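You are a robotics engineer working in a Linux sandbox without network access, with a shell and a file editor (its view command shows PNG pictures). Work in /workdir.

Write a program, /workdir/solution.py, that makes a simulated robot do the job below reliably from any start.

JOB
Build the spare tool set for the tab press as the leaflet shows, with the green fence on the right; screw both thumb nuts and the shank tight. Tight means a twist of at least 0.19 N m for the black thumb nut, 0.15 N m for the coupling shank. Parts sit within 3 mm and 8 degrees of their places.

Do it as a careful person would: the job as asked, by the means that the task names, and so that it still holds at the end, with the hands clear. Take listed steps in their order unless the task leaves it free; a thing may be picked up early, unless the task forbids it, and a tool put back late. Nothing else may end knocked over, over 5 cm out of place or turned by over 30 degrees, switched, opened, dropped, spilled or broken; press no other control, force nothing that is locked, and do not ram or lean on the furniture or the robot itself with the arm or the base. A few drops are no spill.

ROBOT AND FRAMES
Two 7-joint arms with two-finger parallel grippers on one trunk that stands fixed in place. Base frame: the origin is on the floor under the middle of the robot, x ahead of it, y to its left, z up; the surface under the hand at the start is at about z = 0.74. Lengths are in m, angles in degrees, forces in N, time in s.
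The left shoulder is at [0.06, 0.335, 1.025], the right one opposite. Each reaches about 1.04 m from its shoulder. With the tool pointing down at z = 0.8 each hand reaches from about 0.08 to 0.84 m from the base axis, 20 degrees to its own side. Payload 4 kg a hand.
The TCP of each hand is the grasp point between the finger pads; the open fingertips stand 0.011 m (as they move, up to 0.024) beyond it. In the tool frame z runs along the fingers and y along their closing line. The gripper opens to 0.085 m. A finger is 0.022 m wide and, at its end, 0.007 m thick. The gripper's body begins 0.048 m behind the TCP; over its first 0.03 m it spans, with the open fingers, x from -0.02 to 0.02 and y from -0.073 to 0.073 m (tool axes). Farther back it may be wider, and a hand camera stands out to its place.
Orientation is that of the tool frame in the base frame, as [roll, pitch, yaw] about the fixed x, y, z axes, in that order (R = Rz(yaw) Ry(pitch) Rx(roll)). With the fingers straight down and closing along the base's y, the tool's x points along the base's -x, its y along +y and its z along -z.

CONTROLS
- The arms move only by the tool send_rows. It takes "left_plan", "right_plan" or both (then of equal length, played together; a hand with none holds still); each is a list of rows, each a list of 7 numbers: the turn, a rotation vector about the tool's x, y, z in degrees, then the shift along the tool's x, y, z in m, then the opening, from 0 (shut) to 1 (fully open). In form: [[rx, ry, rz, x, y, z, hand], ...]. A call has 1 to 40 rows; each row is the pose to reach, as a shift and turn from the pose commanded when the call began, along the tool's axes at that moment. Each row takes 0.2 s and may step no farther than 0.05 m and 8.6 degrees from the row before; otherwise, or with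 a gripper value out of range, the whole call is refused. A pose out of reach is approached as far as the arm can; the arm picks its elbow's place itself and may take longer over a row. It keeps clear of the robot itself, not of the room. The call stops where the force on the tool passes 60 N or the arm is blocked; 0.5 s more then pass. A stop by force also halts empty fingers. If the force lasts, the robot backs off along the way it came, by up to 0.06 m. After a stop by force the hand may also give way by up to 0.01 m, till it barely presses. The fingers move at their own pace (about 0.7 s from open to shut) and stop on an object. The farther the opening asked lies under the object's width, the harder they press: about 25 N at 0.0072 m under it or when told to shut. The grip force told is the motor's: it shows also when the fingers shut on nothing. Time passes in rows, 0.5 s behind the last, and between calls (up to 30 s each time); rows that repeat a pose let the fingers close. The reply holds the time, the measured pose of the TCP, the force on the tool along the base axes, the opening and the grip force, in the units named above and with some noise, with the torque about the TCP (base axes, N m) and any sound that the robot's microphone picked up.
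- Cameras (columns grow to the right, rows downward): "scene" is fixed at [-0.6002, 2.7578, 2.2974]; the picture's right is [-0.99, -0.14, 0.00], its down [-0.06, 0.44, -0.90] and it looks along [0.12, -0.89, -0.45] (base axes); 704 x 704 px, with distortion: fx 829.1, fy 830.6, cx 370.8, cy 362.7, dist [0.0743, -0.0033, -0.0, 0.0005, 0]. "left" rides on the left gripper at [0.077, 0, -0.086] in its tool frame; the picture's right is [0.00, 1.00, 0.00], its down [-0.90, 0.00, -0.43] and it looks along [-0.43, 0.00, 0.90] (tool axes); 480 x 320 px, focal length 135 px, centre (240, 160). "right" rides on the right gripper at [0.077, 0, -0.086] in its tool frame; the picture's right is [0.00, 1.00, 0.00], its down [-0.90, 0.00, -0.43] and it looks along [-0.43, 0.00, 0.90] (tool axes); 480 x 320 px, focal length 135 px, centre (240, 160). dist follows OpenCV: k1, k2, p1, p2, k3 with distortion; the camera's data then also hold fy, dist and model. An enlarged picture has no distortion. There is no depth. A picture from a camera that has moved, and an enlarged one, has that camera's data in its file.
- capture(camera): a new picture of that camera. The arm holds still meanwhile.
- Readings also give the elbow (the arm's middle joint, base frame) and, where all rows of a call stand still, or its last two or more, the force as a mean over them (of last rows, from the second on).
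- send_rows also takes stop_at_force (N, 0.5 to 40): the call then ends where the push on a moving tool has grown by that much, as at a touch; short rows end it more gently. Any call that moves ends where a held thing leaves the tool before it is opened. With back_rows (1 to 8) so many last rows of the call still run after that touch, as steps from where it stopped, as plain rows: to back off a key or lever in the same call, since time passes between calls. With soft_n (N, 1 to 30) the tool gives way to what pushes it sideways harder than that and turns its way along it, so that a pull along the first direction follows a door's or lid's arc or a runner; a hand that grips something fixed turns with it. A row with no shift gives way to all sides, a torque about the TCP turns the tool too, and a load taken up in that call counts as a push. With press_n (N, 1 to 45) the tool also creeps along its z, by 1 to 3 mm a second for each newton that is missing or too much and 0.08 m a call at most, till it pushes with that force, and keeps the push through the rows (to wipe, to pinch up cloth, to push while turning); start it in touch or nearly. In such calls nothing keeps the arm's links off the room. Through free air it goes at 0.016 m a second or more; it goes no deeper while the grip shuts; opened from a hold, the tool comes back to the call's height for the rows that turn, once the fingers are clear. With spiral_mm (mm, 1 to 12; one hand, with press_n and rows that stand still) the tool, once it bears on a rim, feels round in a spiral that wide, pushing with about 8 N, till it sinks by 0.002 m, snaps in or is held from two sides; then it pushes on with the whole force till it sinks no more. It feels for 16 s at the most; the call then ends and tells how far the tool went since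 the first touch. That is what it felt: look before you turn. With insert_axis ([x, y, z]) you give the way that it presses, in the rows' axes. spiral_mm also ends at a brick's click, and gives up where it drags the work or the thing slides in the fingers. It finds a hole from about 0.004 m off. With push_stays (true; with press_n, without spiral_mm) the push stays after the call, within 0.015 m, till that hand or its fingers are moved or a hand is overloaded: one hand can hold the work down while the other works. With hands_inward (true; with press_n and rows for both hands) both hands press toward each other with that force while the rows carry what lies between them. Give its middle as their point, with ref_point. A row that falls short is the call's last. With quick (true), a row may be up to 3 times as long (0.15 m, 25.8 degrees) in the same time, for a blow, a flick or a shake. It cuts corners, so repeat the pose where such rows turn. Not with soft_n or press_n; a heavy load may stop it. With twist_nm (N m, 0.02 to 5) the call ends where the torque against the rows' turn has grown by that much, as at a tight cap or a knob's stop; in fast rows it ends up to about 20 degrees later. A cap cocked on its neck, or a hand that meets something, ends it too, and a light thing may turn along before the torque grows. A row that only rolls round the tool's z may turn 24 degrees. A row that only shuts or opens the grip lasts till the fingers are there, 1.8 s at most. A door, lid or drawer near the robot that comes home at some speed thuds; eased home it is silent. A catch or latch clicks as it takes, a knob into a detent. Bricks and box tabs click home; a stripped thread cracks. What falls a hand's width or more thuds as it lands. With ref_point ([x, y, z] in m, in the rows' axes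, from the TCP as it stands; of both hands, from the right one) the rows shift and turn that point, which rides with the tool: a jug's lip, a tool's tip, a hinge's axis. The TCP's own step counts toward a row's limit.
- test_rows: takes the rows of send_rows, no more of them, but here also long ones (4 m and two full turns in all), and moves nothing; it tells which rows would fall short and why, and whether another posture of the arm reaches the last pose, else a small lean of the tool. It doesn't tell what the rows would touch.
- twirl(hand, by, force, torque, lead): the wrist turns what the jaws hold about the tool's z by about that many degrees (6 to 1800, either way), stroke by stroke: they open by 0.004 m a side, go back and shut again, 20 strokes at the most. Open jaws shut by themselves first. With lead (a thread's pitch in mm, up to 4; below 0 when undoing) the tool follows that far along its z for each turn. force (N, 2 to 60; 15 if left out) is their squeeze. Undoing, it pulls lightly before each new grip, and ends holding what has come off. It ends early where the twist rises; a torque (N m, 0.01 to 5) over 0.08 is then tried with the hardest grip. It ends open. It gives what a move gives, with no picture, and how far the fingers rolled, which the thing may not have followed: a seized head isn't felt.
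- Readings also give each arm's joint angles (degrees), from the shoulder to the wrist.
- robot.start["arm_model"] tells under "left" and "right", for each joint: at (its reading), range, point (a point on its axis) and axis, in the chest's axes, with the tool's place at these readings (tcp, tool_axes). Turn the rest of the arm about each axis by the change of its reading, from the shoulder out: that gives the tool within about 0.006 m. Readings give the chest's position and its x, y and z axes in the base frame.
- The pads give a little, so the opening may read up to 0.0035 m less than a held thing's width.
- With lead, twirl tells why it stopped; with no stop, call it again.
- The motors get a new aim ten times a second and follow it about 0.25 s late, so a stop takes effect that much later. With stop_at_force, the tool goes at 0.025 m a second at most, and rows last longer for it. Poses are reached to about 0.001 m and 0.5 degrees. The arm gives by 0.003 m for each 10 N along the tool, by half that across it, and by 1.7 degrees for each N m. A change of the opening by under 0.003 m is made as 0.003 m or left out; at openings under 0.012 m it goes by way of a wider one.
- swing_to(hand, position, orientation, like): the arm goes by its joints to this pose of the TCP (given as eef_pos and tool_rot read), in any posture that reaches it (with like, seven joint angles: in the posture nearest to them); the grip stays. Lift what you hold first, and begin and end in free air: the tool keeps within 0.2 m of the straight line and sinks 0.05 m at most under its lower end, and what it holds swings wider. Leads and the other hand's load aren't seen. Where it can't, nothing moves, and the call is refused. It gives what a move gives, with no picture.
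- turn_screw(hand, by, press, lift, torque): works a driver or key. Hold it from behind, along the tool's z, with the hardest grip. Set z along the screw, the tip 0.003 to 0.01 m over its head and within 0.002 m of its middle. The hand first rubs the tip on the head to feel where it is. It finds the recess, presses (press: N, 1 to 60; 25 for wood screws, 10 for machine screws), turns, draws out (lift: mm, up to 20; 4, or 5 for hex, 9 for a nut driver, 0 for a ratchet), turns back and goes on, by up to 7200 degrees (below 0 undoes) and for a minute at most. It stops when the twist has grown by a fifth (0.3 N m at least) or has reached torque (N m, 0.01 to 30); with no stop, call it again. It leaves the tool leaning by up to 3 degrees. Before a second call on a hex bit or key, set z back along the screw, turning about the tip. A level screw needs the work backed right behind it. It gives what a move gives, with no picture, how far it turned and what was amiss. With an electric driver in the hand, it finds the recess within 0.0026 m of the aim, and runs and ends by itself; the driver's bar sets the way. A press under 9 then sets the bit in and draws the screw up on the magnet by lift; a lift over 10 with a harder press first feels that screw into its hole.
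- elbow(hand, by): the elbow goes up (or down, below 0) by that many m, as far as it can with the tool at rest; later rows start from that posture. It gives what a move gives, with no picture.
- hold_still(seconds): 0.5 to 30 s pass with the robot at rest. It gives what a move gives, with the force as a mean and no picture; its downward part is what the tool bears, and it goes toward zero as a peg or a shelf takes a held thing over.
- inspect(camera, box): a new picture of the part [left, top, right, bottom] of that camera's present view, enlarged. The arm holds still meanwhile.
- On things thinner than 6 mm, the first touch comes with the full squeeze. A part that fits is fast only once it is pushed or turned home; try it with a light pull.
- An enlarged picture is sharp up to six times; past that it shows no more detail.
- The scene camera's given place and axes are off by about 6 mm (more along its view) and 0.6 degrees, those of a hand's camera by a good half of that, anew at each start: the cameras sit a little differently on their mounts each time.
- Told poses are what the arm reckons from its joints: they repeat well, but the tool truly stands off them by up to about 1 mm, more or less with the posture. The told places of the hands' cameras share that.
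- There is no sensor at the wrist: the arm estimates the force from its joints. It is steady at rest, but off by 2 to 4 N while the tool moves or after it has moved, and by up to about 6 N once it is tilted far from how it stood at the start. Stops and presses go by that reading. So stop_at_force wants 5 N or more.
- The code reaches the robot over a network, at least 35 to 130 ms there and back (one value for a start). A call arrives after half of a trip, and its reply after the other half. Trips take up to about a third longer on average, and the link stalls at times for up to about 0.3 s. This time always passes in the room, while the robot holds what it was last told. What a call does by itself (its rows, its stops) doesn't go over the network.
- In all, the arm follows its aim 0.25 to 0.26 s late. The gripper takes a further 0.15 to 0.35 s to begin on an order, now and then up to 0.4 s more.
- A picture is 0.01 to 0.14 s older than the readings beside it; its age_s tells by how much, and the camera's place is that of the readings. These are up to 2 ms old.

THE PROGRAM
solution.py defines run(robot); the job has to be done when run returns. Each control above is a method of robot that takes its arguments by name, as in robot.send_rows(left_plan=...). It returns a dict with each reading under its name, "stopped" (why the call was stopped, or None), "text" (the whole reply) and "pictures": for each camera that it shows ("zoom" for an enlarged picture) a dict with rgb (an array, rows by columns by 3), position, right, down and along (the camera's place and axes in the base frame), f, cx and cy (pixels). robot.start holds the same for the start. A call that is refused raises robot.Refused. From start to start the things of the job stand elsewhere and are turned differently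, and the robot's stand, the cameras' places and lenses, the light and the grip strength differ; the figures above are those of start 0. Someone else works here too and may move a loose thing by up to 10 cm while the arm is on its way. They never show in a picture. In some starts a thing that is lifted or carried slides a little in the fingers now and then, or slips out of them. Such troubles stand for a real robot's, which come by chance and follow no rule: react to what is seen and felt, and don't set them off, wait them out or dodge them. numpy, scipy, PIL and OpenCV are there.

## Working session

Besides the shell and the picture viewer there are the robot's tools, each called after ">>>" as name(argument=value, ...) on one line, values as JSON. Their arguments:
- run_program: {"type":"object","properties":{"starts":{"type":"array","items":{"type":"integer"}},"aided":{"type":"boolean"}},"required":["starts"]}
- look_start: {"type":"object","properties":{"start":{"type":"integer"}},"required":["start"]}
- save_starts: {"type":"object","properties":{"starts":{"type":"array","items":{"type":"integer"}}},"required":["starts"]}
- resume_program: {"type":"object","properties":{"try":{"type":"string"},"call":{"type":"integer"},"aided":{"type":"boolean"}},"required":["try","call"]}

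Start 0 reads:
time_s: 0.0
left_eef_pos: [0.4422, 0.1254, 1.0414]
left_tool_rot: [180.0, 0.0, 180.0]
left_wrist_force: [0.0, 0.0, 0.0]
left_moment: [0.0, 0.0, 0.0]
left_gripper_width: 0.0851
left_grip_force: 0.1
left_joint angles: [5.0, 21.0, -33.1, 85.1, 11.5, 77.3, 141.1]
left_elbow: [0.208, 0.3229, 1.4191]
right_eef_pos: [0.425, -0.1767, 1.0828]
right_tool_rot: [180.0, 0.0, 180.0]
right_wrist_force: [0.0, 0.0, 0.0]
right_moment: [0.0, 0.0, 0.0]
right_gripper_width: 0.0851
right_grip_force: 0.1
right_joint angles: [-17.9, 19.5, -56.9, 85.3, 16.3, 84.0, 140.8]
right_elbow: [0.1859, -0.3789, 1.423]
chest position: [0.0001, 0.0, 1.0248]
chest axes: [[1.0, 0.0, 0.0], [0.0, 1.0, 0.0], [0.0, 0.0, 1.0]]
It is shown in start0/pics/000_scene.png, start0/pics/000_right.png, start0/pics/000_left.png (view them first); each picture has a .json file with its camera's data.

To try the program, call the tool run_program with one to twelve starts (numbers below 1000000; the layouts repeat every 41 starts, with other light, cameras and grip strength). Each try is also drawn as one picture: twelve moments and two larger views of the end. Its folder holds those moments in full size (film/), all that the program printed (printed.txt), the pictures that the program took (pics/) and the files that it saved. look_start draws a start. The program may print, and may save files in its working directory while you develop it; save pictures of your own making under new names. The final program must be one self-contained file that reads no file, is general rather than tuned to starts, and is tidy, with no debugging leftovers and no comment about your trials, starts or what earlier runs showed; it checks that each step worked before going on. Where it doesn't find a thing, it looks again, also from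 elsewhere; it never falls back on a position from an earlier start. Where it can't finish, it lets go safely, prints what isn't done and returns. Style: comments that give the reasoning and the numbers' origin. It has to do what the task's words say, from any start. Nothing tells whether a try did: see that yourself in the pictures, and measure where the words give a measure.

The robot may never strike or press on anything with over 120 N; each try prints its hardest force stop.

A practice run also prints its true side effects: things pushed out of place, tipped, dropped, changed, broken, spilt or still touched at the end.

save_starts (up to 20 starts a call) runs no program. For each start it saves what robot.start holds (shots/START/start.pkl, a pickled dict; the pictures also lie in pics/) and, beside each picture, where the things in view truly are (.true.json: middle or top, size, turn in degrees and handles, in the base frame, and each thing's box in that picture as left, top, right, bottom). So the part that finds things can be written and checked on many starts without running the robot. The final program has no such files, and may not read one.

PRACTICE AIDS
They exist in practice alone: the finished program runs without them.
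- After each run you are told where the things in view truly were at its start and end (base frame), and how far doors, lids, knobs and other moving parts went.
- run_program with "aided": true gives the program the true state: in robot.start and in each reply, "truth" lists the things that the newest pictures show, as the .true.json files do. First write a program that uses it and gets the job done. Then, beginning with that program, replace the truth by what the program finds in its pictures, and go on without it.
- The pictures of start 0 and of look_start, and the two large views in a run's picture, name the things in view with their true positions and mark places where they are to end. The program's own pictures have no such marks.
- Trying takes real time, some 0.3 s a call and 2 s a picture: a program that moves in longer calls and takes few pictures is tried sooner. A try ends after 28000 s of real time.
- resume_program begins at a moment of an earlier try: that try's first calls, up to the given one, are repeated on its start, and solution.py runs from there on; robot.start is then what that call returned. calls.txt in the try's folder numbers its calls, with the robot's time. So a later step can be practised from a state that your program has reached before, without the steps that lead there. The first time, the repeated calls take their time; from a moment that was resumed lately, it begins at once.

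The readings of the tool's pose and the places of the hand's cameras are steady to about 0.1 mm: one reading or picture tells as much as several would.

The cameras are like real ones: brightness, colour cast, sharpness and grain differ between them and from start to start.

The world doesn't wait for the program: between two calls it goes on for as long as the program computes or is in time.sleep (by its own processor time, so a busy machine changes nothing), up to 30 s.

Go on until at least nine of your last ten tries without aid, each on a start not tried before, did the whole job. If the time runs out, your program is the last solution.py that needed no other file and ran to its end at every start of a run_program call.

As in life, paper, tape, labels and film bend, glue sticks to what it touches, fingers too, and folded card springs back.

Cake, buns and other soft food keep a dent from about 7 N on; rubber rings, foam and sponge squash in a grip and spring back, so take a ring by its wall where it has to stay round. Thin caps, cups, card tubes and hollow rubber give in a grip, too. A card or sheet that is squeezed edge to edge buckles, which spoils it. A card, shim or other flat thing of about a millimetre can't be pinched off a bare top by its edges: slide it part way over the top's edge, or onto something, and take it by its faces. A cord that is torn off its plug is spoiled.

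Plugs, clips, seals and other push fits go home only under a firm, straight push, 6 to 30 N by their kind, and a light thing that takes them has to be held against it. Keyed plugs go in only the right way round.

```bash
cd /workdir; ls -laR . | head -50; cat start0/pics/*.json; nproc; free -g; python3 -c "import cv2, scipy, numpy; print(cv2.__version__, scipy.__version__, numpy.__version__)"; python3 --version
```

```text
.:
total 16
drwxr-xr-x  4 agent agent 4096 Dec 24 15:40 .
drwxr-xr-x 22 root  root  4096 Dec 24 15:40 ..
drwxr-xr-x  2 agent agent 4096 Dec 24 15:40 pics
drwxr-xr-x  3 agent agent 4096 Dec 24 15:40 start0

./pics:
total 8
drwxr-xr-x 2 agent agent 4096 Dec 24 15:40 .
drwxr-xr-x 4 agent agent 4096 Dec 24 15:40 ..

./start0:
total 12
drwxr-xr-x 3 agent agent 4096 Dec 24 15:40 .
drwxr-xr-x 4 agent agent 4096 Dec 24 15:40 ..
drwxr-xr-x 2 agent agent 4096 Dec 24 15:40 pics

./start0/pics:
total 976
drwxr-xr-x 2 agent agent   4096 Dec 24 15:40 .
drwxr-xr-x 3 agent agent   4096 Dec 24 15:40 ..
-rw-r--r-- 1 agent agent    191 Jan  1  1970 000_left.json
-rw-r--r-- 1 agent agent 245536 Jan  1  1970 000_left.png
-rw-r--r-- 1 agent agent    196 Jan  1  1970 000_right.json
-rw-r--r-- 1 agent agent 216837 Jan  1  1970 000_right.png
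-rw-r--r-- 1 agent agent    276 Jan  1  1970 000_scene.json
-rw-r--r-- 1 agent agent 515958 Jan  1  1970 000_scene.png
{"position": [0.365, 0.125, 1.1282], "right": [0.0022, 1.0, 0.0012], "down": [0.903, -0.0025, 0.4297], "along": [0.4297, 0.0002, -0.903], "f": 134.9, "cx": 240.0, "cy": 160.0, "age_s": 0.048}{"position": [0.3484, -0.1765, 1.1695], "right": [0.0014, 1.0, 0.0018], "down": [0.9025, -0.0021, 0.4307], "along": [0.4308, 0.0011, -0.9025], "f": 134.9, "cx": 240.0, "cy": 160.0, "age_s": 0.022}{"position": [-0.6002, 2.7578, 2.2974], "right": [-0.9906, -0.1371, 0.0], "down": [-0.0611, 0.4414, -0.8952], "along": [0.1227, -0.8868, -0.4456], "f": 829.1, "cx": 370.8, "cy": 362.7, "fy": 830.6, "dist": [0.0743, -0.0033, -0.0, 0.0005, 0], "model": "radial", "age_s": 0.046}2
               total        used        free      shared  buff/cache   available
Mem:               3           0           3           0           0           3
Swap:              0           0           0
4.12.0 1.16.1 2.3.5
Python 3.13.15
```

View /workdir/start0/pics/000_scene.png

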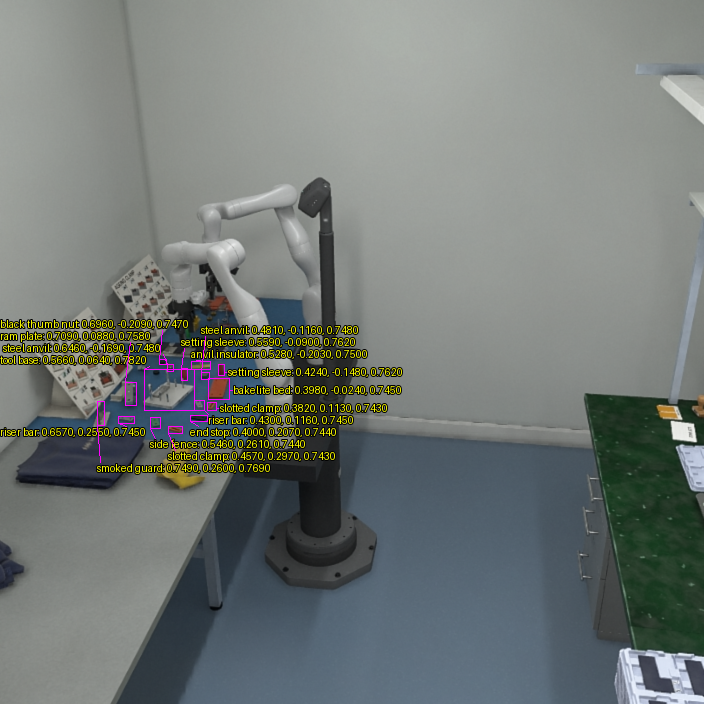

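View /workdir/start0/pics/000_right.png

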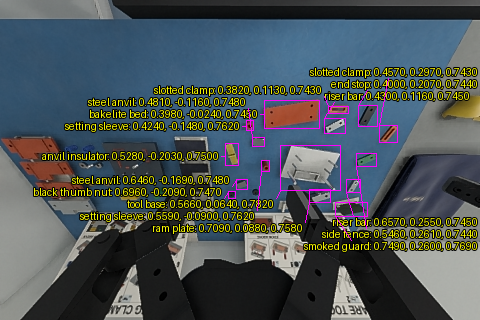

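View /workdir/start0/pics/000_left.png

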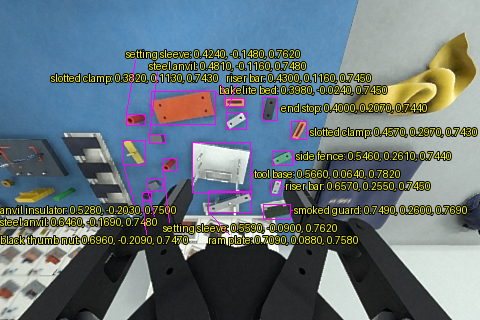

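>>> save_starts(starts=[0,1,2,3,4,5,6,7,8,9,10,11,12,13,14,15,16,17,18,19])

```text
shots/0: start.pkl, pics/000_scene.true.json, pics/000_right.true.json, pics/000_left.true.json
shots/1: start.pkl, pics/000_scene.true.json, pics/000_right.true.json, pics/000_left.true.json
shots/2: start.pkl, pics/000_scene.true.json, pics/000_right.true.json, pics/000_left.true.json
shots/3: start.pkl, pics/000_scene.true.json, pics/000_right.true.json, pics/000_left.true.json
shots/4: start.pkl, pics/000_scene.true.json, pics/000_right.true.json, pics/000_left.true.json
shots/5: start.pkl, pics/000_scene.true.json, pics/000_right.true.json, pics/000_left.true.json
shots/6: start.pkl, pics/000_scene.true.json, pics/000_right.true.json, pics/000_left.true.json
shots/7: start.pkl, pics/000_scene.true.json, pics/000_right.true.json, pics/000_left.true.json
shots/8: start.pkl, pics/000_scene.true.json, pics/000_right.true.json, pics/000_left.true.json
shots/9: start.pkl, pics/000_scene.true.json, pics/000_right.true.json, pics/000_left.true.json
shots/10: start.pkl, pics/000_scene.true.json, pics/000_right.true.json, pics/000_left.true.json
shots/11: start.pkl, pics/000_scene.true.json, pics/000_right.true.json, pics/000_left.true.json
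shots/12: start.pkl, pics/000_scene.true.json, pics/000_right.true.json, pics/000_left.true.json
shots/13: start.pkl, pics/000_scene.true.json, pics/000_right.true.json, pics/000_left.true.json
shots/14: start.pkl, pics/000_scene.true.json, pics/000_right.true.json, pics/000_left.true.json
shots/15: start.pkl, pics/000_scene.true.json, pics/000_right.true.json, pics/000_left.true.json
shots/16: start.pkl, pics/000_scene.true.json, pics/000_right.true.json, pics/000_left.true.json
shots/17: start.pkl, pics/000_scene.true.json, pics/000_right.true.json, pics/000_left.true.json
shots/18: start.pkl, pics/000_scene.true.json, pics/000_right.true.json, pics/000_left.true.json
shots/19: start.pkl, pics/000_scene.true.json, pics/000_right.true.json, pics/000_left.true.json
```

>>> look_start(start=1)

```text
time_s: 0.0
left_eef_pos: [0.4455, 0.1121, 1.0508]
left_tool_rot: [-180.0, -0.1, 179.9]
left_wrist_force: [0.0, 0.0, 0.0]
left_moment: [0.0, 0.0, 0.0]
left_gripper_width: 0.0852
left_grip_force: 0.0
left_joint angles: [7.4, 22.0, -32.5, 81.9, 11.8, 79.6, 139.9]
left_elbow: [0.214, 0.3159, 1.416]
right_eef_pos: [0.4686, -0.366, 1.0786]
right_tool_rot: [-180.0, -0.1, 179.8]
right_wrist_force: [0.0, 0.0, 0.0]
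right_moment: [0.0, 0.0, 0.0]
right_gripper_width: 0.0852
right_grip_force: 0.1
right_joint angles: [38.9, 19.8, 62.8, 86.1, -17.6, 84.9, -156.0]
right_elbow: [0.1809, -0.2441, 1.419]
chest position: [0.0001, -0.0001, 1.0248]
chest axes: [[1.0, 0.0, 0.0], [0.0, 1.0, 0.0], [0.0, 0.0, 1.0]]
pictures: runs/002_start1/pics/000_scene.png, runs/002_start1/pics/000_right.png, runs/002_start1/pics/000_left.png
```

```bash
cd /workdir; cat shots/0/pics/000_left.true.json; echo; cat shots/0/pics/000_scene.true.json | head -c 1500; echo; python3 -c "
import pickle
s=pickle.load(open('shots/0/start.pkl','rb'))
for k,v in s.items():
    if k=='pictures':
        for c,p in v.items(): print(c,{a:(b if a!='rgb' else b.shape) for a,b in p.items()})
    else: print(k,':',v)
"
```

```text
{"time_s": 0.0, "things": [{"name": "tool base", "centre": [0.566, 0.064, 0.782], "size": [0.17, 0.12, 0.084], "yaw": -100.0, "tilt": 0, "foot_top_z": [0.74, 0.824], "box": [192, 142, 250, 192]}, {"name": "anvil insulator", "centre": [0.528, -0.203, 0.75], "size": [0.076, 0.023, 0.02], "yaw": -164.0, "tilt": 0, "foot_top_z": [0.74, 0.76], "box": [123, 140, 145, 164]}, {"name": "bakelite bed", "centre": [0.398, -0.024, 0.745], "size": [0.156, 0.058, 0.01], "yaw": -81.0, "tilt": 0, "foot_top_z": [0.74, 0.75], "box": [151, 91, 215, 124]}, {"name": "steel anvil", "centre": [0.646, -0.169, 0.748], "size": [0.035, 0.023, 0.016], "yaw": 113.0, "tilt": 0, "foot_top_z": [0.74, 0.756], "box": [147, 179, 162, 190]}, {"name": "riser bar", "centre": [0.43, 0.116, 0.745], "size": [0.02, 0.052, 0.011], "yaw": 31.0, "tilt": 0, "foot_top_z": [0.74, 0.751], "box": [226, 112, 246, 129]}, {"name": "end stop", "centre": [0.4, 0.207, 0.744], "size": [0.025, 0.056, 0.008], "yaw": -99.0, "tilt": 0, "foot_top_z": [0.74, 0.748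], "box": [262, 97, 277, 120]}, {"name": "slotted clamp", "centre": [0.382, 0.113, 0.743], "size": [0.019, 0.05, 0.007], "yaw": 0.0, "tilt": 0, "foot_top_z": [0.74, 0.747], "box": [225, 98, 244, 106]}, {"name": "setting sleeve", "centre": [0.559, -0.09, 0.762], "size": [0.02, 0.02, 0.045], "yaw": -134.0, "tilt": 0, "foot_top_z": [0.74, 0.785], "box": [163, 158, 176, 171]}, {"name": "steel anvil", "centre": [0.481, -0.116, 0.748], "size": [0.035, 0.023, 0.016], "yaw": -92.0, "tilt": 0, "foot_top_z": [0.74, 0.756], "box": [149, 134, 165, 143]}, {"name": "riser bar", "centre": [0.657, 0.255, 0.745], "size": [0.02, 0.052, 0.011], "yaw": 81.0, "tilt": 0, "foot_top_z": [0.74, 0.751], "box": [271, 180, 281, 194]}, {"name": "side fence", "centre": [0.546, 0.261, 0.744], "size": [0.025, 0.056, 0.008], "yaw": -150.0, "tilt": 0, "foot_top_z": [0.74, 0.748], "box": [272, 151, 292, 165]}, {"name": "slotted clamp", "centre": [0.457, 0.297, 0.743], "size": [0.019, 0.05, 0.007], "yaw": -109.0, "tilt": 0, "foot_top_z": [0.74, 0.747], "box": [291, 121, 306, 139]}, {"name": "setting sleeve", "centre": [0.424, -0.148, 0.762], "size": [0.02, 0.02, 0.045], "yaw": -57.0, "tilt": 0, "foot_top_z": [0.74, 0.785], "box": [126, 114, 145, 125]}, {"name": "ram plate", "centre": [0.709, 0.088, 0.758], "size": [0.156, 0.039, 0.036], "yaw": -67.0, "tilt": 0, "foot_top_z": [0.74, 0.776], "box": [208, 191, 251, 212]}, {"name": "smoked guard", "centre": [0.749, 0.26, 0.769], "size": [0.086, 0.004, 0.05], "yaw": -75.0, "tilt": 0, "foot_top_z": [0.744, 0.794], "box": [263, 204, 290, 219]}, {"name": "black thumb nut", "centre": [0.696, -0.209, 0.747], "size": [0.025, 0.025, 0.014], "yaw": 86.0, "tilt": 0, "foot_top_z": [0.74, 0.754], "box": [142, 192, 151, 200]}]}
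{"time_s": 0.0, "things": [{"name": "tool base", "centre": [0.566, 0.064, 0.782], "size": [0.17, 0.12, 0.084], "yaw": -100.0, "tilt": 0, "foot_top_z": [0.74, 0.824], "box": [144, 369, 194, 410]}, {"name": "anvil insulator", "centre": [0.528, -0.203, 0.75], "size": [0.076, 0.023, 0.02], "yaw": -164.0, "tilt": 0, "foot_top_z": [0.74, 0.76], "box": [191, 361, 210, 369]}, {"name": "bakelite bed", "centre": [0.398, -0.024, 0.745], "size": [0.156, 0.058, 0.01], "yaw": -81.0, "tilt": 0, "foot_top_z": [0.74, 0.75], "box": [208, 378, 229, 399]}, {"name": "steel anvil", "centre": [0.646, -0.169, 0.748], "size": [0.035, 0.023, 0.016], "yaw": 113.0, "tilt": 0, "foot_top_z": [0.74, 0.756], "box": [167, 364, 173, 371]}, {"name": "riser bar", "centre": [0.43, 0.116, 0.745], "size": [0.02, 0.052, 0.011], "yaw": 31.0, "tilt": 0, "foot_top_z": [0.74, 0.751], "box": [194, 400, 204, 410]}, {"name": "end stop", "centre": [0.4, 0.207, 0.744], "size": [0.025, 0.056, 0.008], "yaw": -99.0, "tilt": 0, "foot_top_z": [0.74, 0.748], "box": [190, 415, 207, 421]}, {"name": "slotted clamp", "centre": [0.382, 0.113, 0.743], "size": [0.019, 0.05, 0.007], "yaw": 0.0, "tilt": 0, "foot_top_z": [0.74, 0.747], "box": [207, 402, 216, 410]}, {"name": "setting sleeve", "centre": [0.559, -0.09, 0.762], "size": [0.02, 0.02, 0.045], "yaw": -134.0, "tilt": 0, "foot_top_z": [0.74, 0.785], "box": [181, 368, 187, 380]}, {"name": "steel anvil", "centre": [0.481, -0.116, 0.748], "size": [0.035, 0.023, 0.016], "yaw": -92.0, "t
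stopped : None
text : time_s: 0.0
left_eef_pos: [0.4422, 0.1254, 1.0414]
left_tool_rot: [180.0, 0.0, 180.0]
left_wrist_force: [0.0, 0.0, 0.0]
left_moment: [0.0, 0.0, 0.0]
left_gripper_width: 0.0851
left_grip_force: 0.1
left_joint angles: [5.0, 21.0, -33.1, 85.1, 11.5, 77.3, 141.1]
left_elbow: [0.208, 0.3229, 1.4191]
right_eef_pos: [0.425, -0.1767, 1.0828]
right_tool_rot: [180.0, 0.0, 180.0]
right_wrist_force: [0.0, 0.0, 0.0]
right_moment: [0.0, 0.0, 0.0]
right_gripper_width: 0.0851
right_grip_force: 0.1
right_joint angles: [-17.9, 19.5, -56.9, 85.3, 16.3, 84.0, 140.8]
right_elbow: [0.1859, -0.3789, 1.423]
chest position: [0.0001, 0.0, 1.0248]
chest axes: [[1.0, 0.0, 0.0], [0.0, 1.0, 0.0], [0.0, 0.0, 1.0]]
time_s : 0.0
left_eef_pos : [0.4422, 0.1254, 1.0414]
left_tool_rot : [180.0, 0.0, 180.0]
left_wrist_force : [0.0, 0.0, 0.0]
left_moment : [0.0, 0.0, 0.0]
left_gripper_width : 0.0851
left_grip_force : 0.1
left_joint angles : [5.0, 21.0, -33.1, 85.1, 11.5, 77.3, 141.1]
left_elbow : [0.208, 0.3229, 1.4191]
right_eef_pos : [0.425, -0.1767, 1.0828]
right_tool_rot : [180.0, 0.0, 180.0]
right_wrist_force : [0.0, 0.0, 0.0]
right_moment : [0.0, 0.0, 0.0]
right_gripper_width : 0.0851
right_grip_force : 0.1
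right_joint angles : [-17.9, 19.5, -56.9, 85.3, 16.3, 84.0, 140.8]
right_elbow : [0.1859, -0.3789, 1.423]
chest position : [0.0001, 0.0, 1.0248]
chest axes : [[1.0, 0.0, 0.0], [0.0, 1.0, 0.0], [0.0, 0.0, 1.0]]
scene {'position': array([-0.6002,  2.7578,  2.2974]), 'right': array([-0.9906, -0.1371,  0.    ]), 'down': array([-0.0611,  0.4414, -0.8952]), 'along': array([ 0.1227, -0.8868, -0.4456]), 'f': 829.1, 'cx': 370.8, 'cy': 362.7, 'fy': 830.6, 'dist': array([ 0.0743, -0.0033, -0.    ,  0.0005,  0.    ]), 'model': 'radial', 'age_s': 0.046, 'rgb': (704, 704, 3)}
right {'position': array([ 0.3484, -0.1765,  1.1695]), 'right': array([0.0014, 1.    , 0.0018]), 'down': array([ 0.9025, -0.0021,  0.4307]), 'along': array([ 0.4308,  0.0011, -0.9025]), 'f': 134.9, 'cx': 240.0, 'cy': 160.0, 'age_s': 0.022, 'rgb': (320, 480, 3)}
left {'position': array([0.365 , 0.125 , 1.1282]), 'right': array([0.0022, 1.    , 0.0012]), 'down': array([ 0.903 , -0.0025,  0.4297]), 'along': array([ 4.297e-01,  2.000e-04, -9.030e-01]), 'f': 134.9, 'cx': 240.0, 'cy': 160.0, 'age_s': 0.048, 'rgb': (320, 480, 3)}
arm_model : {'left': {'at': [5.04, 21.01, -33.06, 85.13, 11.55, 77.3, 141.11], 'range': [[-175.0, 175.0], [-126.0, 126.0], [-175.0, 175.0], [2.0, 145.0], [-175.0, 175.0], [-117.0, 117.0], [-175.0, 175.0]], 'point': [[0.06, 0.33, -0.1284], [0.0605, 0.3354, 0.0], [0.1362, 0.3351, 0.1964], [0.2076, 0.3234, 0.394], [0.3621, 0.1907, 0.3494], [0.4424, 0.1257, 0.3261], [0.4422, 0.1255, 0.1586]], 'axis': [[0.0, 0.0, -1.0], [0.0878, 0.9961, 0.0], [0.3571, -0.0315, 0.9335], [0.5809, 0.7901, -0.1956], [0.7591, -0.6126, -0.2201], [0.628, 0.7782, -0.0003], [-0.0005, -0.0001, -1.0]], 'slides': [False, False, False, False, False, False, False], 'tcp': [0.4421, 0.1255, 0.0166], 'tool_axes': [[-1.0, 0.0002, 0.0005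], [0.0002, 1.0, -0.0001], [-0.0005, -0.0001, -1.0]]}, 'right': {'at': [-17.88, 19.47, -56.88, 85.27, 16.31, 83.99, 140.85], 'range': [[-175.0, 175.0], [-126.0, 126.0], [-175.0, 175.0], [2.0, 145.0], [-175.0, 175.0], [-117.0, 117.0], [-175.0, 175.0]], 'point': [[0.06, -0.33, -0.1284], [0.0584, -0.3351, 0.0], [0.1231, -0.3627, 0.1984], [0.1861, -0.3794, 0.3985], [0.3431, -0.2435, 0.3786], [0.4247, -0.1768, 0.3676], [0.4247, -0.1766, 0.2002]], 'axis': [[0.0, 0.0, 1.0], [0.307, 0.9517, 0.0], [-0.3172, 0.1023, -0.9428], [-0.5838, 0.7624, 0.2791], [-0.7709, -0.6284, 0.1038], [-0.6318, 0.7751, -0.0001], [-0.0008, -0.0005, 1.0]], 'slides': [False, False, False, False, False, False, False], 'tcp': [0.4248, -0.1766, 0.0581], 'tool_axes': [[-1.0, -0.0006, -0.0008], [-0.0006, 1.0, 0.0005], [0.0008, 0.0005, -1.0]]}}
```

View /workdir/runs/002_start1/pics/000_scene.png

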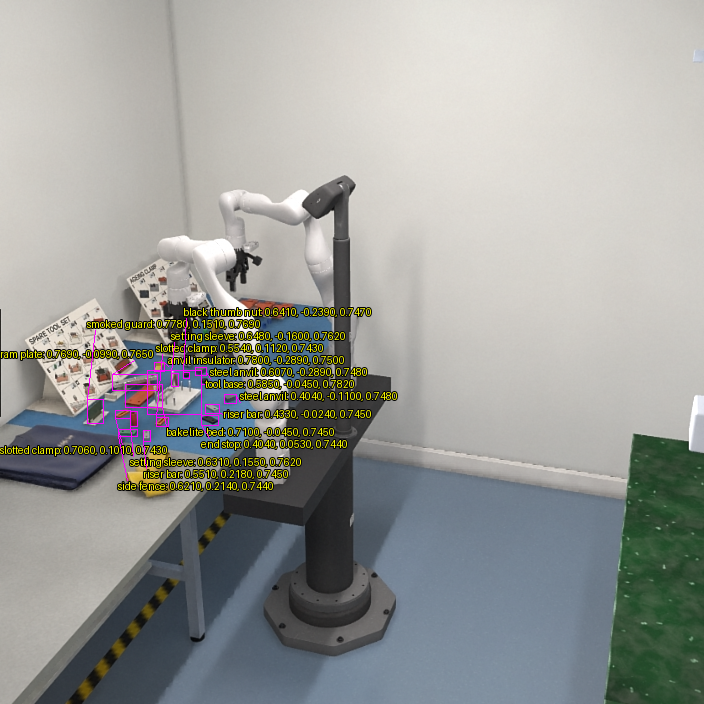

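```bash
cd /workdir; cat > truth_tab.py <<'E'
import json,glob,sys
for s in range(20):
    T={}
    for c in ['scene','left','right']:
        for t in json.load(open(f'shots/{s}/pics/000_{c}.true.json'))['things']:
            T[(t['name'],tuple(t['centre']))]=t
    print('--',s,len(T))
    for k in sorted(T):
        t=T[k]
        if s<4 or t['tilt']!=0 or t['name'] in('tool base',) or t['name'] not in ('anvil insulator','bakelite bed','steel anvil','riser bar','end stop','slotted clamp','setting sleeve','side fence','black thumb nut'):
            print('  ',t['name'],t['centre'],t['size'],t['yaw'],t['tilt'],t['foot_top_z'],{a:b for a,b in t.items() if a not in('name','centre','size','yaw','tilt','foot_top_z','box')})
E
python3 truth_tab.py
```

```text
-- 0 16
   anvil insulator [0.528, -0.203, 0.75] [0.076, 0.023, 0.02] -164.0 0 [0.74, 0.76] {}
   bakelite bed [0.398, -0.024, 0.745] [0.156, 0.058, 0.01] -81.0 0 [0.74, 0.75] {}
   black thumb nut [0.696, -0.209, 0.747] [0.025, 0.025, 0.014] 86.0 0 [0.74, 0.754] {}
   end stop [0.4, 0.207, 0.744] [0.025, 0.056, 0.008] -99.0 0 [0.74, 0.748] {}
   ram plate [0.709, 0.088, 0.758] [0.156, 0.039, 0.036] -67.0 0 [0.74, 0.776] {}
   riser bar [0.43, 0.116, 0.745] [0.02, 0.052, 0.011] 31.0 0 [0.74, 0.751] {}
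   riser bar [0.657, 0.255, 0.745] [0.02, 0.052, 0.011] 81.0 0 [0.74, 0.751] {}
   setting sleeve [0.424, -0.148, 0.762] [0.02, 0.02, 0.045] -57.0 0 [0.74, 0.785] {}
   setting sleeve [0.559, -0.09, 0.762] [0.02, 0.02, 0.045] -134.0 0 [0.74, 0.785] {}
   side fence [0.546, 0.261, 0.744] [0.025, 0.056, 0.008] -150.0 0 [0.74, 0.748] {}
   slotted clamp [0.382, 0.113, 0.743] [0.019, 0.05, 0.007] 0.0 0 [0.74, 0.747] {}
   slotted clamp [0.457, 0.297, 0.743] [0.019, 0.05, 0.007] -109.0 0 [0.74, 0.747] {}
   smoked guard [0.749, 0.26, 0.769] [0.086, 0.004, 0.05] -75.0 0 [0.744, 0.794] {}
   steel anvil [0.481, -0.116, 0.748] [0.035, 0.023, 0.016] -92.0 0 [0.74, 0.756] {}
   steel anvil [0.646, -0.169, 0.748] [0.035, 0.023, 0.016] 113.0 0 [0.74, 0.756] {}
   tool base [0.566, 0.064, 0.782] [0.17, 0.12, 0.084] -100.0 0 [0.74, 0.824] {}
-- 1 16
   anvil insulator [0.78, -0.289, 0.75] [0.076, 0.023, 0.02] -73.0 0 [0.74, 0.76] {}
   bakelite bed [0.71, -0.045, 0.745] [0.156, 0.058, 0.01] -90.0 0 [0.74, 0.75] {}
   black thumb nut [0.641, -0.239, 0.747] [0.025, 0.025, 0.014] -179.0 0 [0.74, 0.754] {}
   end stop [0.404, 0.053, 0.744] [0.025, 0.056, 0.008] -113.0 0 [0.74, 0.748] {}
   ram plate [0.769, -0.099, 0.765] [0.156, 0.039, 0.036] -135.0 0 [0.747, 0.783] {}
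   riser bar [0.433, -0.024, 0.745] [0.02, 0.052, 0.011] -119.0 0 [0.74, 0.751] {}
   riser bar [0.551, 0.218, 0.745] [0.02, 0.052, 0.011] 30.0 0 [0.74, 0.751] {}
   setting sleeve [0.631, 0.155, 0.762] [0.02, 0.02, 0.045] 117.0 0 [0.74, 0.785] {}
   setting sleeve [0.648, -0.16, 0.762] [0.02, 0.02, 0.045] 19.0 0 [0.74, 0.785] {}
   side fence [0.621, 0.214, 0.744] [0.025, 0.056, 0.008] 100.0 0 [0.74, 0.748] {}
   slotted clamp [0.554, 0.112, 0.743] [0.019, 0.05, 0.007] 2.0 0 [0.74, 0.747] {}
   slotted clamp [0.706, 0.101, 0.743] [0.019, 0.05, 0.007] -13.0 0 [0.74, 0.747] {}
   smoked guard [0.778, 0.151, 0.769] [0.086, 0.004, 0.05] -87.0 0 [0.744, 0.794] {}
   steel anvil [0.404, -0.11, 0.748] [0.035, 0.023, 0.016] -122.0 0 [0.74, 0.756] {}
   steel anvil [0.607, -0.289, 0.748] [0.035, 0.023, 0.016] -107.0 0 [0.74, 0.756] {}
   tool base [0.585, -0.045, 0.782] [0.17, 0.12, 0.084] -90.0 0 [0.74, 0.824] {}
-- 2 16
   anvil insulator [0.382, -0.242, 0.75] [0.076, 0.023, 0.02] 57.0 0 [0.74, 0.76] {}
   bakelite bed [0.719, -0.04, 0.745] [0.156, 0.058, 0.01] -85.0 0 [0.74, 0.75] {}
   black thumb nut [0.535, -0.274, 0.747] [0.025, 0.025, 0.014] 19.0 0 [0.74, 0.754] {}
   end stop [0.512, 0.153, 0.744] [0.025, 0.056, 0.008] -79.0 0 [0.74, 0.748] {}
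   ram plate [0.802, 0.005, 0.765] [0.156, 0.039, 0.036] -90.0 0 [0.747, 0.783] {}
   riser bar [0.591, 0.072, 0.745] [0.02, 0.052, 0.011] -121.0 0 [0.74, 0.751] {}
   riser bar [0.624, -0.01, 0.745] [0.02, 0.052, 0.011] 157.0 0 [0.74, 0.751] {}
   setting sleeve [0.506, 0.056, 0.762] [0.02, 0.02, 0.045] -28.0 0 [0.74, 0.785] {}
   setting sleeve [0.549, -0.007, 0.762] [0.02, 0.02, 0.045] -85.0 0 [0.74, 0.785] {}
   side fence [0.711, 0.151, 0.744] [0.025, 0.056, 0.008] -100.0 0 [0.74, 0.748] {}
   slotted clamp [0.631, -0.148, 0.743] [0.019, 0.05, 0.007] -45.0 0 [0.74, 0.747] {}
   slotted clamp [0.671, 0.244, 0.743] [0.019, 0.05, 0.007] 156.0 0 [0.74, 0.747] {}
   smoked guard [0.787, 0.203, 0.769] [0.086, 0.004, 0.05] -97.0 0 [0.744, 0.794] {}
   steel anvil [0.397, -0.093, 0.748] [0.035, 0.023, 0.016] -66.0 0 [0.74, 0.756] {}
   steel anvil [0.67, -0.25, 0.748] [0.035, 0.023, 0.016] -69.0 0 [0.74, 0.756] {}
   tool base [0.38, 0.094, 0.782] [0.17, 0.12, 0.084] 99.0 0 [0.74, 0.824] {}
-- 3 16
   anvil insulator [0.356, 0.117, 0.75] [0.076, 0.023, 0.02] 122.0 0 [0.74, 0.76] {}
   bakelite bed [0.662, 0.128, 0.745] [0.156, 0.058, 0.01] -78.0 0 [0.74, 0.75] {}
   black thumb nut [0.502, -0.071, 0.747] [0.025, 0.025, 0.014] 137.0 0 [0.74, 0.754] {}
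   end stop [0.639, 0.308, 0.744] [0.025, 0.056, 0.008] -34.0 0 [0.74, 0.748] {}
   ram plate [0.686, -0.031, 0.764] [0.156, 0.039, 0.036] 92.0 10 [0.733, 0.795] {}
   riser bar [0.441, 0.245, 0.745] [0.02, 0.052, 0.011] 90.0 0 [0.74, 0.751] {}
   riser bar [0.551, 0.272, 0.745] [0.02, 0.052, 0.011] -130.0 0 [0.74, 0.751] {}
   setting sleeve [0.416, 0.102, 0.762] [0.02, 0.02, 0.045] -108.0 0 [0.74, 0.785] {}
   setting sleeve [0.631, -0.064, 0.762] [0.02, 0.02, 0.045] 57.0 0 [0.74, 0.785] {}
   side fence [0.491, 0.36, 0.744] [0.025, 0.056, 0.008] -80.0 0 [0.74, 0.748] {}
   slotted clamp [0.693, -0.01, 0.744] [0.019, 0.05, 0.007] 116.0 1 [0.74, 0.747] {}
   slotted clamp [0.767, 0.237, 0.743] [0.019, 0.05, 0.007] -172.0 0 [0.74, 0.747] {}
   smoked guard [0.713, 0.279, 0.769] [0.086, 0.004, 0.05] -95.0 0 [0.744, 0.794] {}
   steel anvil [0.638, -0.146, 0.748] [0.035, 0.023, 0.016] 53.0 0 [0.74, 0.756] {}
   steel anvil [0.688, -0.195, 0.748] [0.035, 0.023, 0.016] 79.0 0 [0.74, 0.756] {}
   tool base [0.525, 0.122, 0.782] [0.17, 0.12, 0.084] -96.0 0 [0.74, 0.824] {}
-- 4 16
   ram plate [0.746, -0.032, 0.758] [0.156, 0.039, 0.036] 90.0 0 [0.74, 0.776] {}
   smoked guard [0.797, 0.118, 0.769] [0.086, 0.004, 0.05] -105.0 0 [0.744, 0.794] {}
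   tool base [0.546, -0.02, 0.782] [0.17, 0.12, 0.084] -6.0 0 [0.74, 0.824] {}
-- 5 16
   ram plate [0.713, 0.015, 0.759] [0.156, 0.039, 0.036] 49.0 15 [0.736, 0.781] {}
   smoked guard [0.742, 0.179, 0.769] [0.086, 0.004, 0.05] -88.0 0 [0.744, 0.794] {}
   tool base [0.535, -0.045, 0.782] [0.17, 0.12, 0.084] -90.0 0 [0.74, 0.824] {}
-- 6 16
   ram plate [0.805, 0.088, 0.765] [0.156, 0.039, 0.036] -91.0 0 [0.747, 0.783] {}
   smoked guard [0.774, 0.337, 0.769] [0.086, 0.004, 0.05] -72.0 0 [0.744, 0.794] {}
   tool base [0.569, 0.122, 0.782] [0.17, 0.12, 0.084] -89.0 0 [0.74, 0.824] {}
-- 7 16
   ram plate [0.797, 0.121, 0.765] [0.156, 0.039, 0.036] -88.0 0 [0.747, 0.783] {}
   smoked guard [0.725, 0.343, 0.769] [0.086, 0.004, 0.05] -83.0 0 [0.744, 0.794] {}
   tool base [0.497, 0.113, 0.782] [0.17, 0.12, 0.084] 33.0 0 [0.74, 0.824] {}
-- 8 16
   ram plate [0.803, 0.079, 0.765] [0.156, 0.039, 0.036] -91.0 0 [0.747, 0.783] {}
   smoked guard [0.766, 0.303, 0.769] [0.086, 0.004, 0.05] -108.0 0 [0.744, 0.794] {}
   tool base [0.595, 0.119, 0.782] [0.17, 0.12, 0.084] -93.0 0 [0.74, 0.824] {}
-- 9 16
   ram plate [0.719, 0.02, 0.756] [0.156, 0.039, 0.036] -93.0 45 [0.73, 0.783] {}
   smoked guard [0.745, 0.244, 0.769] [0.086, 0.004, 0.05] -77.0 0 [0.744, 0.794] {}
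   tool base [0.547, 0.053, 0.782] [0.17, 0.12, 0.084] -87.0 0 [0.74, 0.824] {}
-- 10 16
   ram plate [0.769, -0.026, 0.76] [0.156, 0.039, 0.036] 60.0 8 [0.736, 0.785] {}
   smoked guard [0.775, 0.207, 0.769] [0.086, 0.004, 0.05] -83.0 0 [0.744, 0.794] {}
   tool base [0.58, -0.021, 0.782] [0.17, 0.12, 0.084] -85.0 0 [0.74, 0.824] {}
-- 11 16
   ram plate [0.742, 0.086, 0.765] [0.156, 0.039, 0.036] -98.0 0 [0.747, 0.783] {}
   smoked guard [0.741, 0.307, 0.769] [0.086, 0.004, 0.05] -104.0 0 [0.744, 0.794] {}
   tool base [0.542, 0.124, 0.782] [0.17, 0.12, 0.084] -89.0 0 [0.74, 0.824] {}
-- 12 16
   ram plate [0.589, -0.331, 0.758] [0.156, 0.039, 0.036] 9.0 0 [0.74, 0.776] {}
   smoked guard [0.708, 0.104, 0.769] [0.086, 0.004, 0.05] -68.0 0 [0.744, 0.794] {}
   tool base [0.535, -0.045, 0.782] [0.17, 0.12, 0.084] -90.0 0 [0.74, 0.824] {}
-- 13 16
   ram plate [0.708, 0.196, 0.759] [0.156, 0.039, 0.036] 106.0 15 [0.736, 0.781] {}
   smoked guard [0.725, 0.37, 0.769] [0.086, 0.004, 0.05] -98.0 0 [0.744, 0.794] {}
   tool base [0.54, 0.101, 0.782] [0.17, 0.12, 0.084] -88.0 0 [0.74, 0.824] {}
-- 14 16
   ram plate [0.774, 0.086, 0.761] [0.156, 0.039, 0.036] -92.0 19 [0.737, 0.786] {}
   smoked guard [0.792, 0.301, 0.769] [0.086, 0.004, 0.05] -68.0 0 [0.744, 0.794] {}
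   tool base [0.546, 0.113, 0.782] [0.17, 0.12, 0.084] 169.0 0 [0.74, 0.824] {}
-- 15 16
   ram plate [0.752, 0.055, 0.765] [0.156, 0.039, 0.036] -90.0 0 [0.747, 0.783] {}
   smoked guard [0.704, 0.243, 0.769] [0.086, 0.004, 0.05] -76.0 0 [0.744, 0.794] {}
   tool base [0.419, 0.096, 0.782] [0.17, 0.12, 0.084] 144.0 0 [0.74, 0.824] {}
-- 16 16
   ram plate [0.771, 0.028, 0.765] [0.156, 0.039, 0.036] -79.0 0 [0.747, 0.783] {}
   smoked guard [0.806, 0.198, 0.769] [0.086, 0.004, 0.05] -86.0 0 [0.744, 0.794] {}
   tool base [0.595, 0.015, 0.782] [0.17, 0.12, 0.084] -91.0 0 [0.74, 0.824] {}
-- 17 16
   ram plate [0.635, 0.085, 0.759] [0.156, 0.039, 0.036] -87.0 15 [0.736, 0.781] {}
   smoked guard [0.72, 0.219, 0.769] [0.086, 0.004, 0.05] -95.0 0 [0.744, 0.794] {}
   tool base [0.397, -0.033, 0.782] [0.17, 0.12, 0.084] -179.0 0 [0.74, 0.824] {}
-- 18 16
   ram plate [0.789, 0.143, 0.765] [0.156, 0.039, 0.036] -83.0 0 [0.747, 0.783] {}
   smoked guard [0.779, 0.342, 0.769] [0.086, 0.004, 0.05] -98.0 0 [0.744, 0.794] {}
   tool base [0.584, 0.16, 0.782] [0.17, 0.12, 0.084] 97.0 0 [0.74, 0.824] {}
-- 19 16
   ram plate [0.765, 0.199, 0.764] [0.156, 0.039, 0.036] -68.0 5 [0.741, 0.788] {}
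   smoked guard [0.735, 0.349, 0.769] [0.086, 0.004, 0.05] -61.0 0 [0.744, 0.794] {}
   tool base [0.593, 0.163, 0.782] [0.17, 0.12, 0.084] -89.0 0 [0.74, 0.824] {}
```

```bash
cd /workdir; mkdir -p dev; cat > dev/lib0.py <<'E'
import numpy as np, cv2, pickle, time
from scipy.spatial.transform import Rotation as Rot
def rpy2R(r): return Rot.from_euler('xyz', r, degrees=True).as_matrix()
def R2rpy(R): return Rot.from_matrix(R).as_euler('xyz', degrees=True)
def Rz(a): return Rot.from_euler('z', a, degrees=True).as_matrix()
def Ry(a): return Rot.from_euler('y', a, degrees=True).as_matrix()
def Rx(a): return Rot.from_euler('x', a, degrees=True).as_matrix()
DOWN = rpy2R([180,0,180])
class Bot:
    def __init__(s, robot):
        s.r=robot; s.last=robot.start
        s.p={h:np.array(s.last[h+'_eef_pos']) for h in('left','right')}
        s.R={h:rpy2R(s.last[h+'_tool_rot']) for h in('left','right')}
        s.g={h:1.0 for h in('left','right')}
        s.n=0
    def sync(s,h):
        s.p[h]=np.array(s.last[h+'_eef_pos']); s.R[h]=rpy2R(s.last[h+'_tool_rot'])
    def move(s,h,p,R=None,g=None,step=0.04,hold=0,**kw):
        p=np.array(p,float); R=s.R[h] if R is None else R
        g=s.g[h] if g is None else g
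        d=s.R[h].T@(p-s.p[h]); rv=Rot.from_matrix(s.R[h].T@R).as_rotvec(degrees=True)
        n=max(1,int(np.ceil(max(np.linalg.norm(d)/step,np.linalg.norm(rv)/8))))
        rows=[[*(rv*k/n),*(d*k/n),g] for k in range(1,n+1)]
        rows+=[rows[-1]]*hold
        s.last=s.r.send_rows(**{h+'_plan':[[float(v) for v in r] for r in rows]},**kw)
        s.p[h],s.R[h],s.g[h]=p,R,g
        if s.last['stopped']: print('STOP',s.last['stopped']); s.sync(h)
        return s.last
    def save(s,name,pic):
        cv2.imwrite(name+'.png',pic['rgb'][:,:,::-1])
        pickle.dump(pic,open(name+'.pkl','wb'))
    def cap(s,h,name):
        r=s.r.capture(camera=h); s.save(name,r['pictures'][h]); return r
    def zoom(s,h,box,name):
        r=s.r.inspect(camera=h,box=list(box)); s.save(name,r['pictures']['zoom']); return r
E
cat dev/lib0.py > solution.py; cat >> solution.py <<'E'
def run(robot):
    b=Bot(robot)
    r=b.move('left',[0.66,0.12,0.98],Ry(-25)@DOWN)
    print(r['text']); print(r.keys(), r['pictures'].keys())
    r=b.cap('left','leaf_a')
    print(r['text'])
    r=b.zoom('left',[120,20,360,200],'leaf_b')
    print(r['text'], {k:(v if k!='rgb' else v.shape) for k,v in r['pictures']['zoom'].items()})
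    r=b.zoom('scene',[0,280,160,440],'leaf_s')
E
```

```text
(no output)
```

>>> run_program(starts=[0], aided=true)

```text
start 0: the program ran to its end; ended at 2 s after 4 calls; force stops 0; side effects: none; picture: runs/003_start0/film.png
truly, at the start (base frame, m): tool base middle [0.566, 0.064, 0.782], turned -100.0 degrees; anvil insulator middle [0.528, -0.203, 0.75], turned -164.0 degrees; bakelite bed middle [0.398, -0.024, 0.745], turned -81.0 degrees; steel anvil middle [0.646, -0.169, 0.748], turned 113.0 degrees; riser bar middle [0.43, 0.116, 0.745], turned 31.0 degrees; end stop middle [0.4, 0.207, 0.744], turned -99.0 degrees; slotted clamp middle [0.382, 0.113, 0.743], turned 0.0 degrees; setting sleeve middle [0.559, -0.09, 0.762], turned -134.0 degrees; steel anvil middle [0.481, -0.116, 0.748], turned -92.0 degrees; riser bar middle [0.657, 0.255, 0.745], turned 81.0 degrees; side fence middle [0.546, 0.261, 0.744], turned -150.0 degrees; slotted clamp middle [0.457, 0.297, 0.743], turned -109.0 degrees; setting sleeve middle [0.424, -0.148, 0.762], turned -57.0 degrees; ram plate middle [0.709, 0.088, 0.758], turned -67.0 degrees; smoked guard middle [0.749, 0.26, 0.769], turned -75.0 degrees; black thumb nut middle [0.696, -0.209, 0.747], turned 86.0 degrees
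truly, at the end (base frame, m): tool base middle [0.566, 0.064, 0.782], turned -100.0 degrees; anvil insulator middle [0.528, -0.203, 0.75], turned -164.0 degrees; bakelite bed middle [0.398, -0.024, 0.745], turned -81.0 degrees; steel anvil middle [0.646, -0.169, 0.748], turned 113.0 degrees; riser bar middle [0.43, 0.116, 0.745], turned 31.0 degrees; end stop middle [0.4, 0.207, 0.744], turned -99.0 degrees; slotted clamp middle [0.382, 0.113, 0.743], turned 0.0 degrees; setting sleeve middle [0.559, -0.09, 0.762], turned -134.0 degrees; steel anvil middle [0.481, -0.116, 0.748], turned -92.0 degrees; riser bar middle [0.657, 0.255, 0.745], turned 81.0 degrees; side fence middle [0.546, 0.261, 0.744], turned -150.0 degrees; slotted clamp middle [0.457, 0.297, 0.743], turned -109.0 degrees; setting sleeve middle [0.424, -0.148, 0.762], turned -57.0 degrees; ram plate middle [0.709, 0.088, 0.758], turned -67.0 degrees; smoked guard middle [0.749, 0.26, 0.769], turned -75.0 degrees; black thumb nut middle [0.696, -0.209, 0.747], turned 86.0 degrees
time_s: 1.8
left_eef_pos: [0.6606, 0.1196, 0.98]
left_tool_rot: [-179.9, 24.7, 179.8]
left_wrist_force: [1.4, 0.4, -0.1]
left_moment: [-0.27, 0.18, -0.16]
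left_gripper_width: 0.0851
left_grip_force: 0.1
left_joint angles: [9.6, 34.7, -24.3, 79.3, 32.7, 49.8, 135.5]
left_elbow: [0.2952, 0.296, 1.3719]
right_eef_pos: [0.425, -0.1767, 1.0828]
right_tool_rot: [180.0, 0.0, 180.0]
right_wrist_force: [0.3, 1.9, 0.4]
right_moment: [-0.32, -0.04, 0.0]
right_gripper_width: 0.0851
right_grip_force: 0.1
right_joint angles: [-17.9, 19.5, -56.9, 85.3, 16.3, 84.0, 140.8]
right_elbow: [0.1859, -0.3789, 1.423]
left joints allow a turn about the tool's z of: [50.0, -360.0]
chest position: [0.0001, -0.0001, 1.0248]
chest axes: [[1.0, 0.0, -0.0001], [0.0, 1.0, 0.0001], [0.0001, -0.0001, 1.0]]
dict_keys(['stopped', 'text', 'time_s', 'left_eef_pos', 'left_tool_rot', 'left_wrist_force', 'left_moment', 'left_gripper_width', 'left_grip_force', 'left_joint angles', 'left_elbow', 'right_eef_pos', 'right_tool_rot', 'right_wrist_force', 'right_moment', 'right_gripper_width', 'right_grip_force', 'right_joint angles', 'right_elbow', "left joints allow a turn about the tool's z of", 'chest position', 'chest axes', 'truth', 'pictures']) dict_keys([])
taken
1.78 times; it has an f, cx and cy of its own {'position': array([0.5539, 0.1201, 1.0264]), 'right': array([ 0.006,  1.   , -0.001]), 'down': array([ 0.6391, -0.0032,  0.7692]), 'along': array([ 0.7692, -0.0053, -0.6391]), 'f': 239.9, 'cx': 240.0, 'cy': 248.9, 'age_s': 0.033, 'rgb': (320, 480, 3)}
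```

```bash
cd /workdir; find runs/003_start0 -type f | head -50; cat runs/003_start0/calls.txt; ls
```

```text
runs/003_start0/leaf_s.pkl
runs/003_start0/leaf_a.png
runs/003_start0/film/01_0s.png
runs/003_start0/film/03_0s.png
runs/003_start0/film/07_2s.png
runs/003_start0/film/06_2s.png
runs/003_start0/film/09_2s.png
runs/003_start0/film/02_0s.png
runs/003_start0/film/00_0s.png
runs/003_start0/film/04_0s.png
runs/003_start0/film/05_0s.png
runs/003_start0/film/10_2s.png
runs/003_start0/film/11_2s.png
runs/003_start0/film/08_2s.png
runs/003_start0/calls.txt
runs/003_start0/solution.py
runs/003_start0/leaf_b.pkl
runs/003_start0/leaf_b.png
runs/003_start0/printed.txt
runs/003_start0/leaf_a.pkl
runs/003_start0/leaf_s.png
runs/003_start0/pics/002_left.png
runs/003_start0/pics/004_zoom.png
runs/003_start0/pics/000_scene.png
runs/003_start0/pics/003_zoom.json
runs/003_start0/pics/000_left.json
runs/003_start0/pics/000_left.png
runs/003_start0/pics/000_scene.json
runs/003_start0/pics/000_right.png
runs/003_start0/pics/002_left.json
runs/003_start0/pics/004_zoom.json
runs/003_start0/pics/003_zoom.png
runs/003_start0/pics/000_right.json
runs/003_start0/film.png
1 1.8 s send_rows
2 1.9 s capture
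3 2.0 s inspect
4 2.1 s inspect
dev
pics
runs
shots
solution.py
start0
truth_tab.py
```

View /workdir/runs/003_start0/film.png

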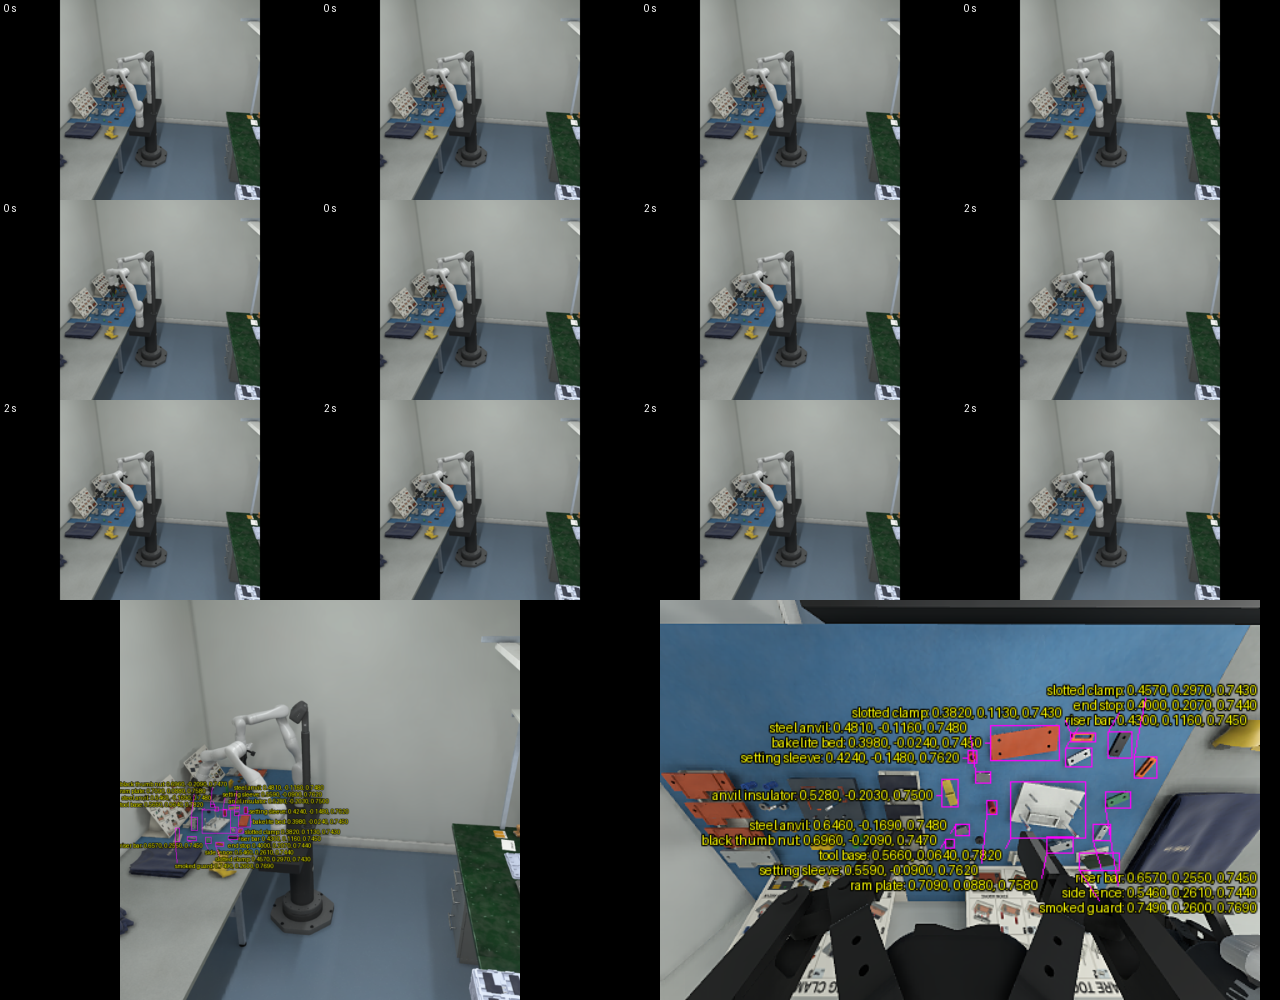

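```bash
cd /workdir/runs/003_start0; python3 -c "
import cv2,numpy as np
a=[cv2.resize(cv2.imread(f)[::-1,::-1],None,fx=2,fy=2,interpolation=cv2.INTER_CUBIC) for f in ['leaf_a.png','leaf_b.png']]
cv2.imwrite('/tmp/v.png',np.vstack(a))"
```

```text
(no output)
```

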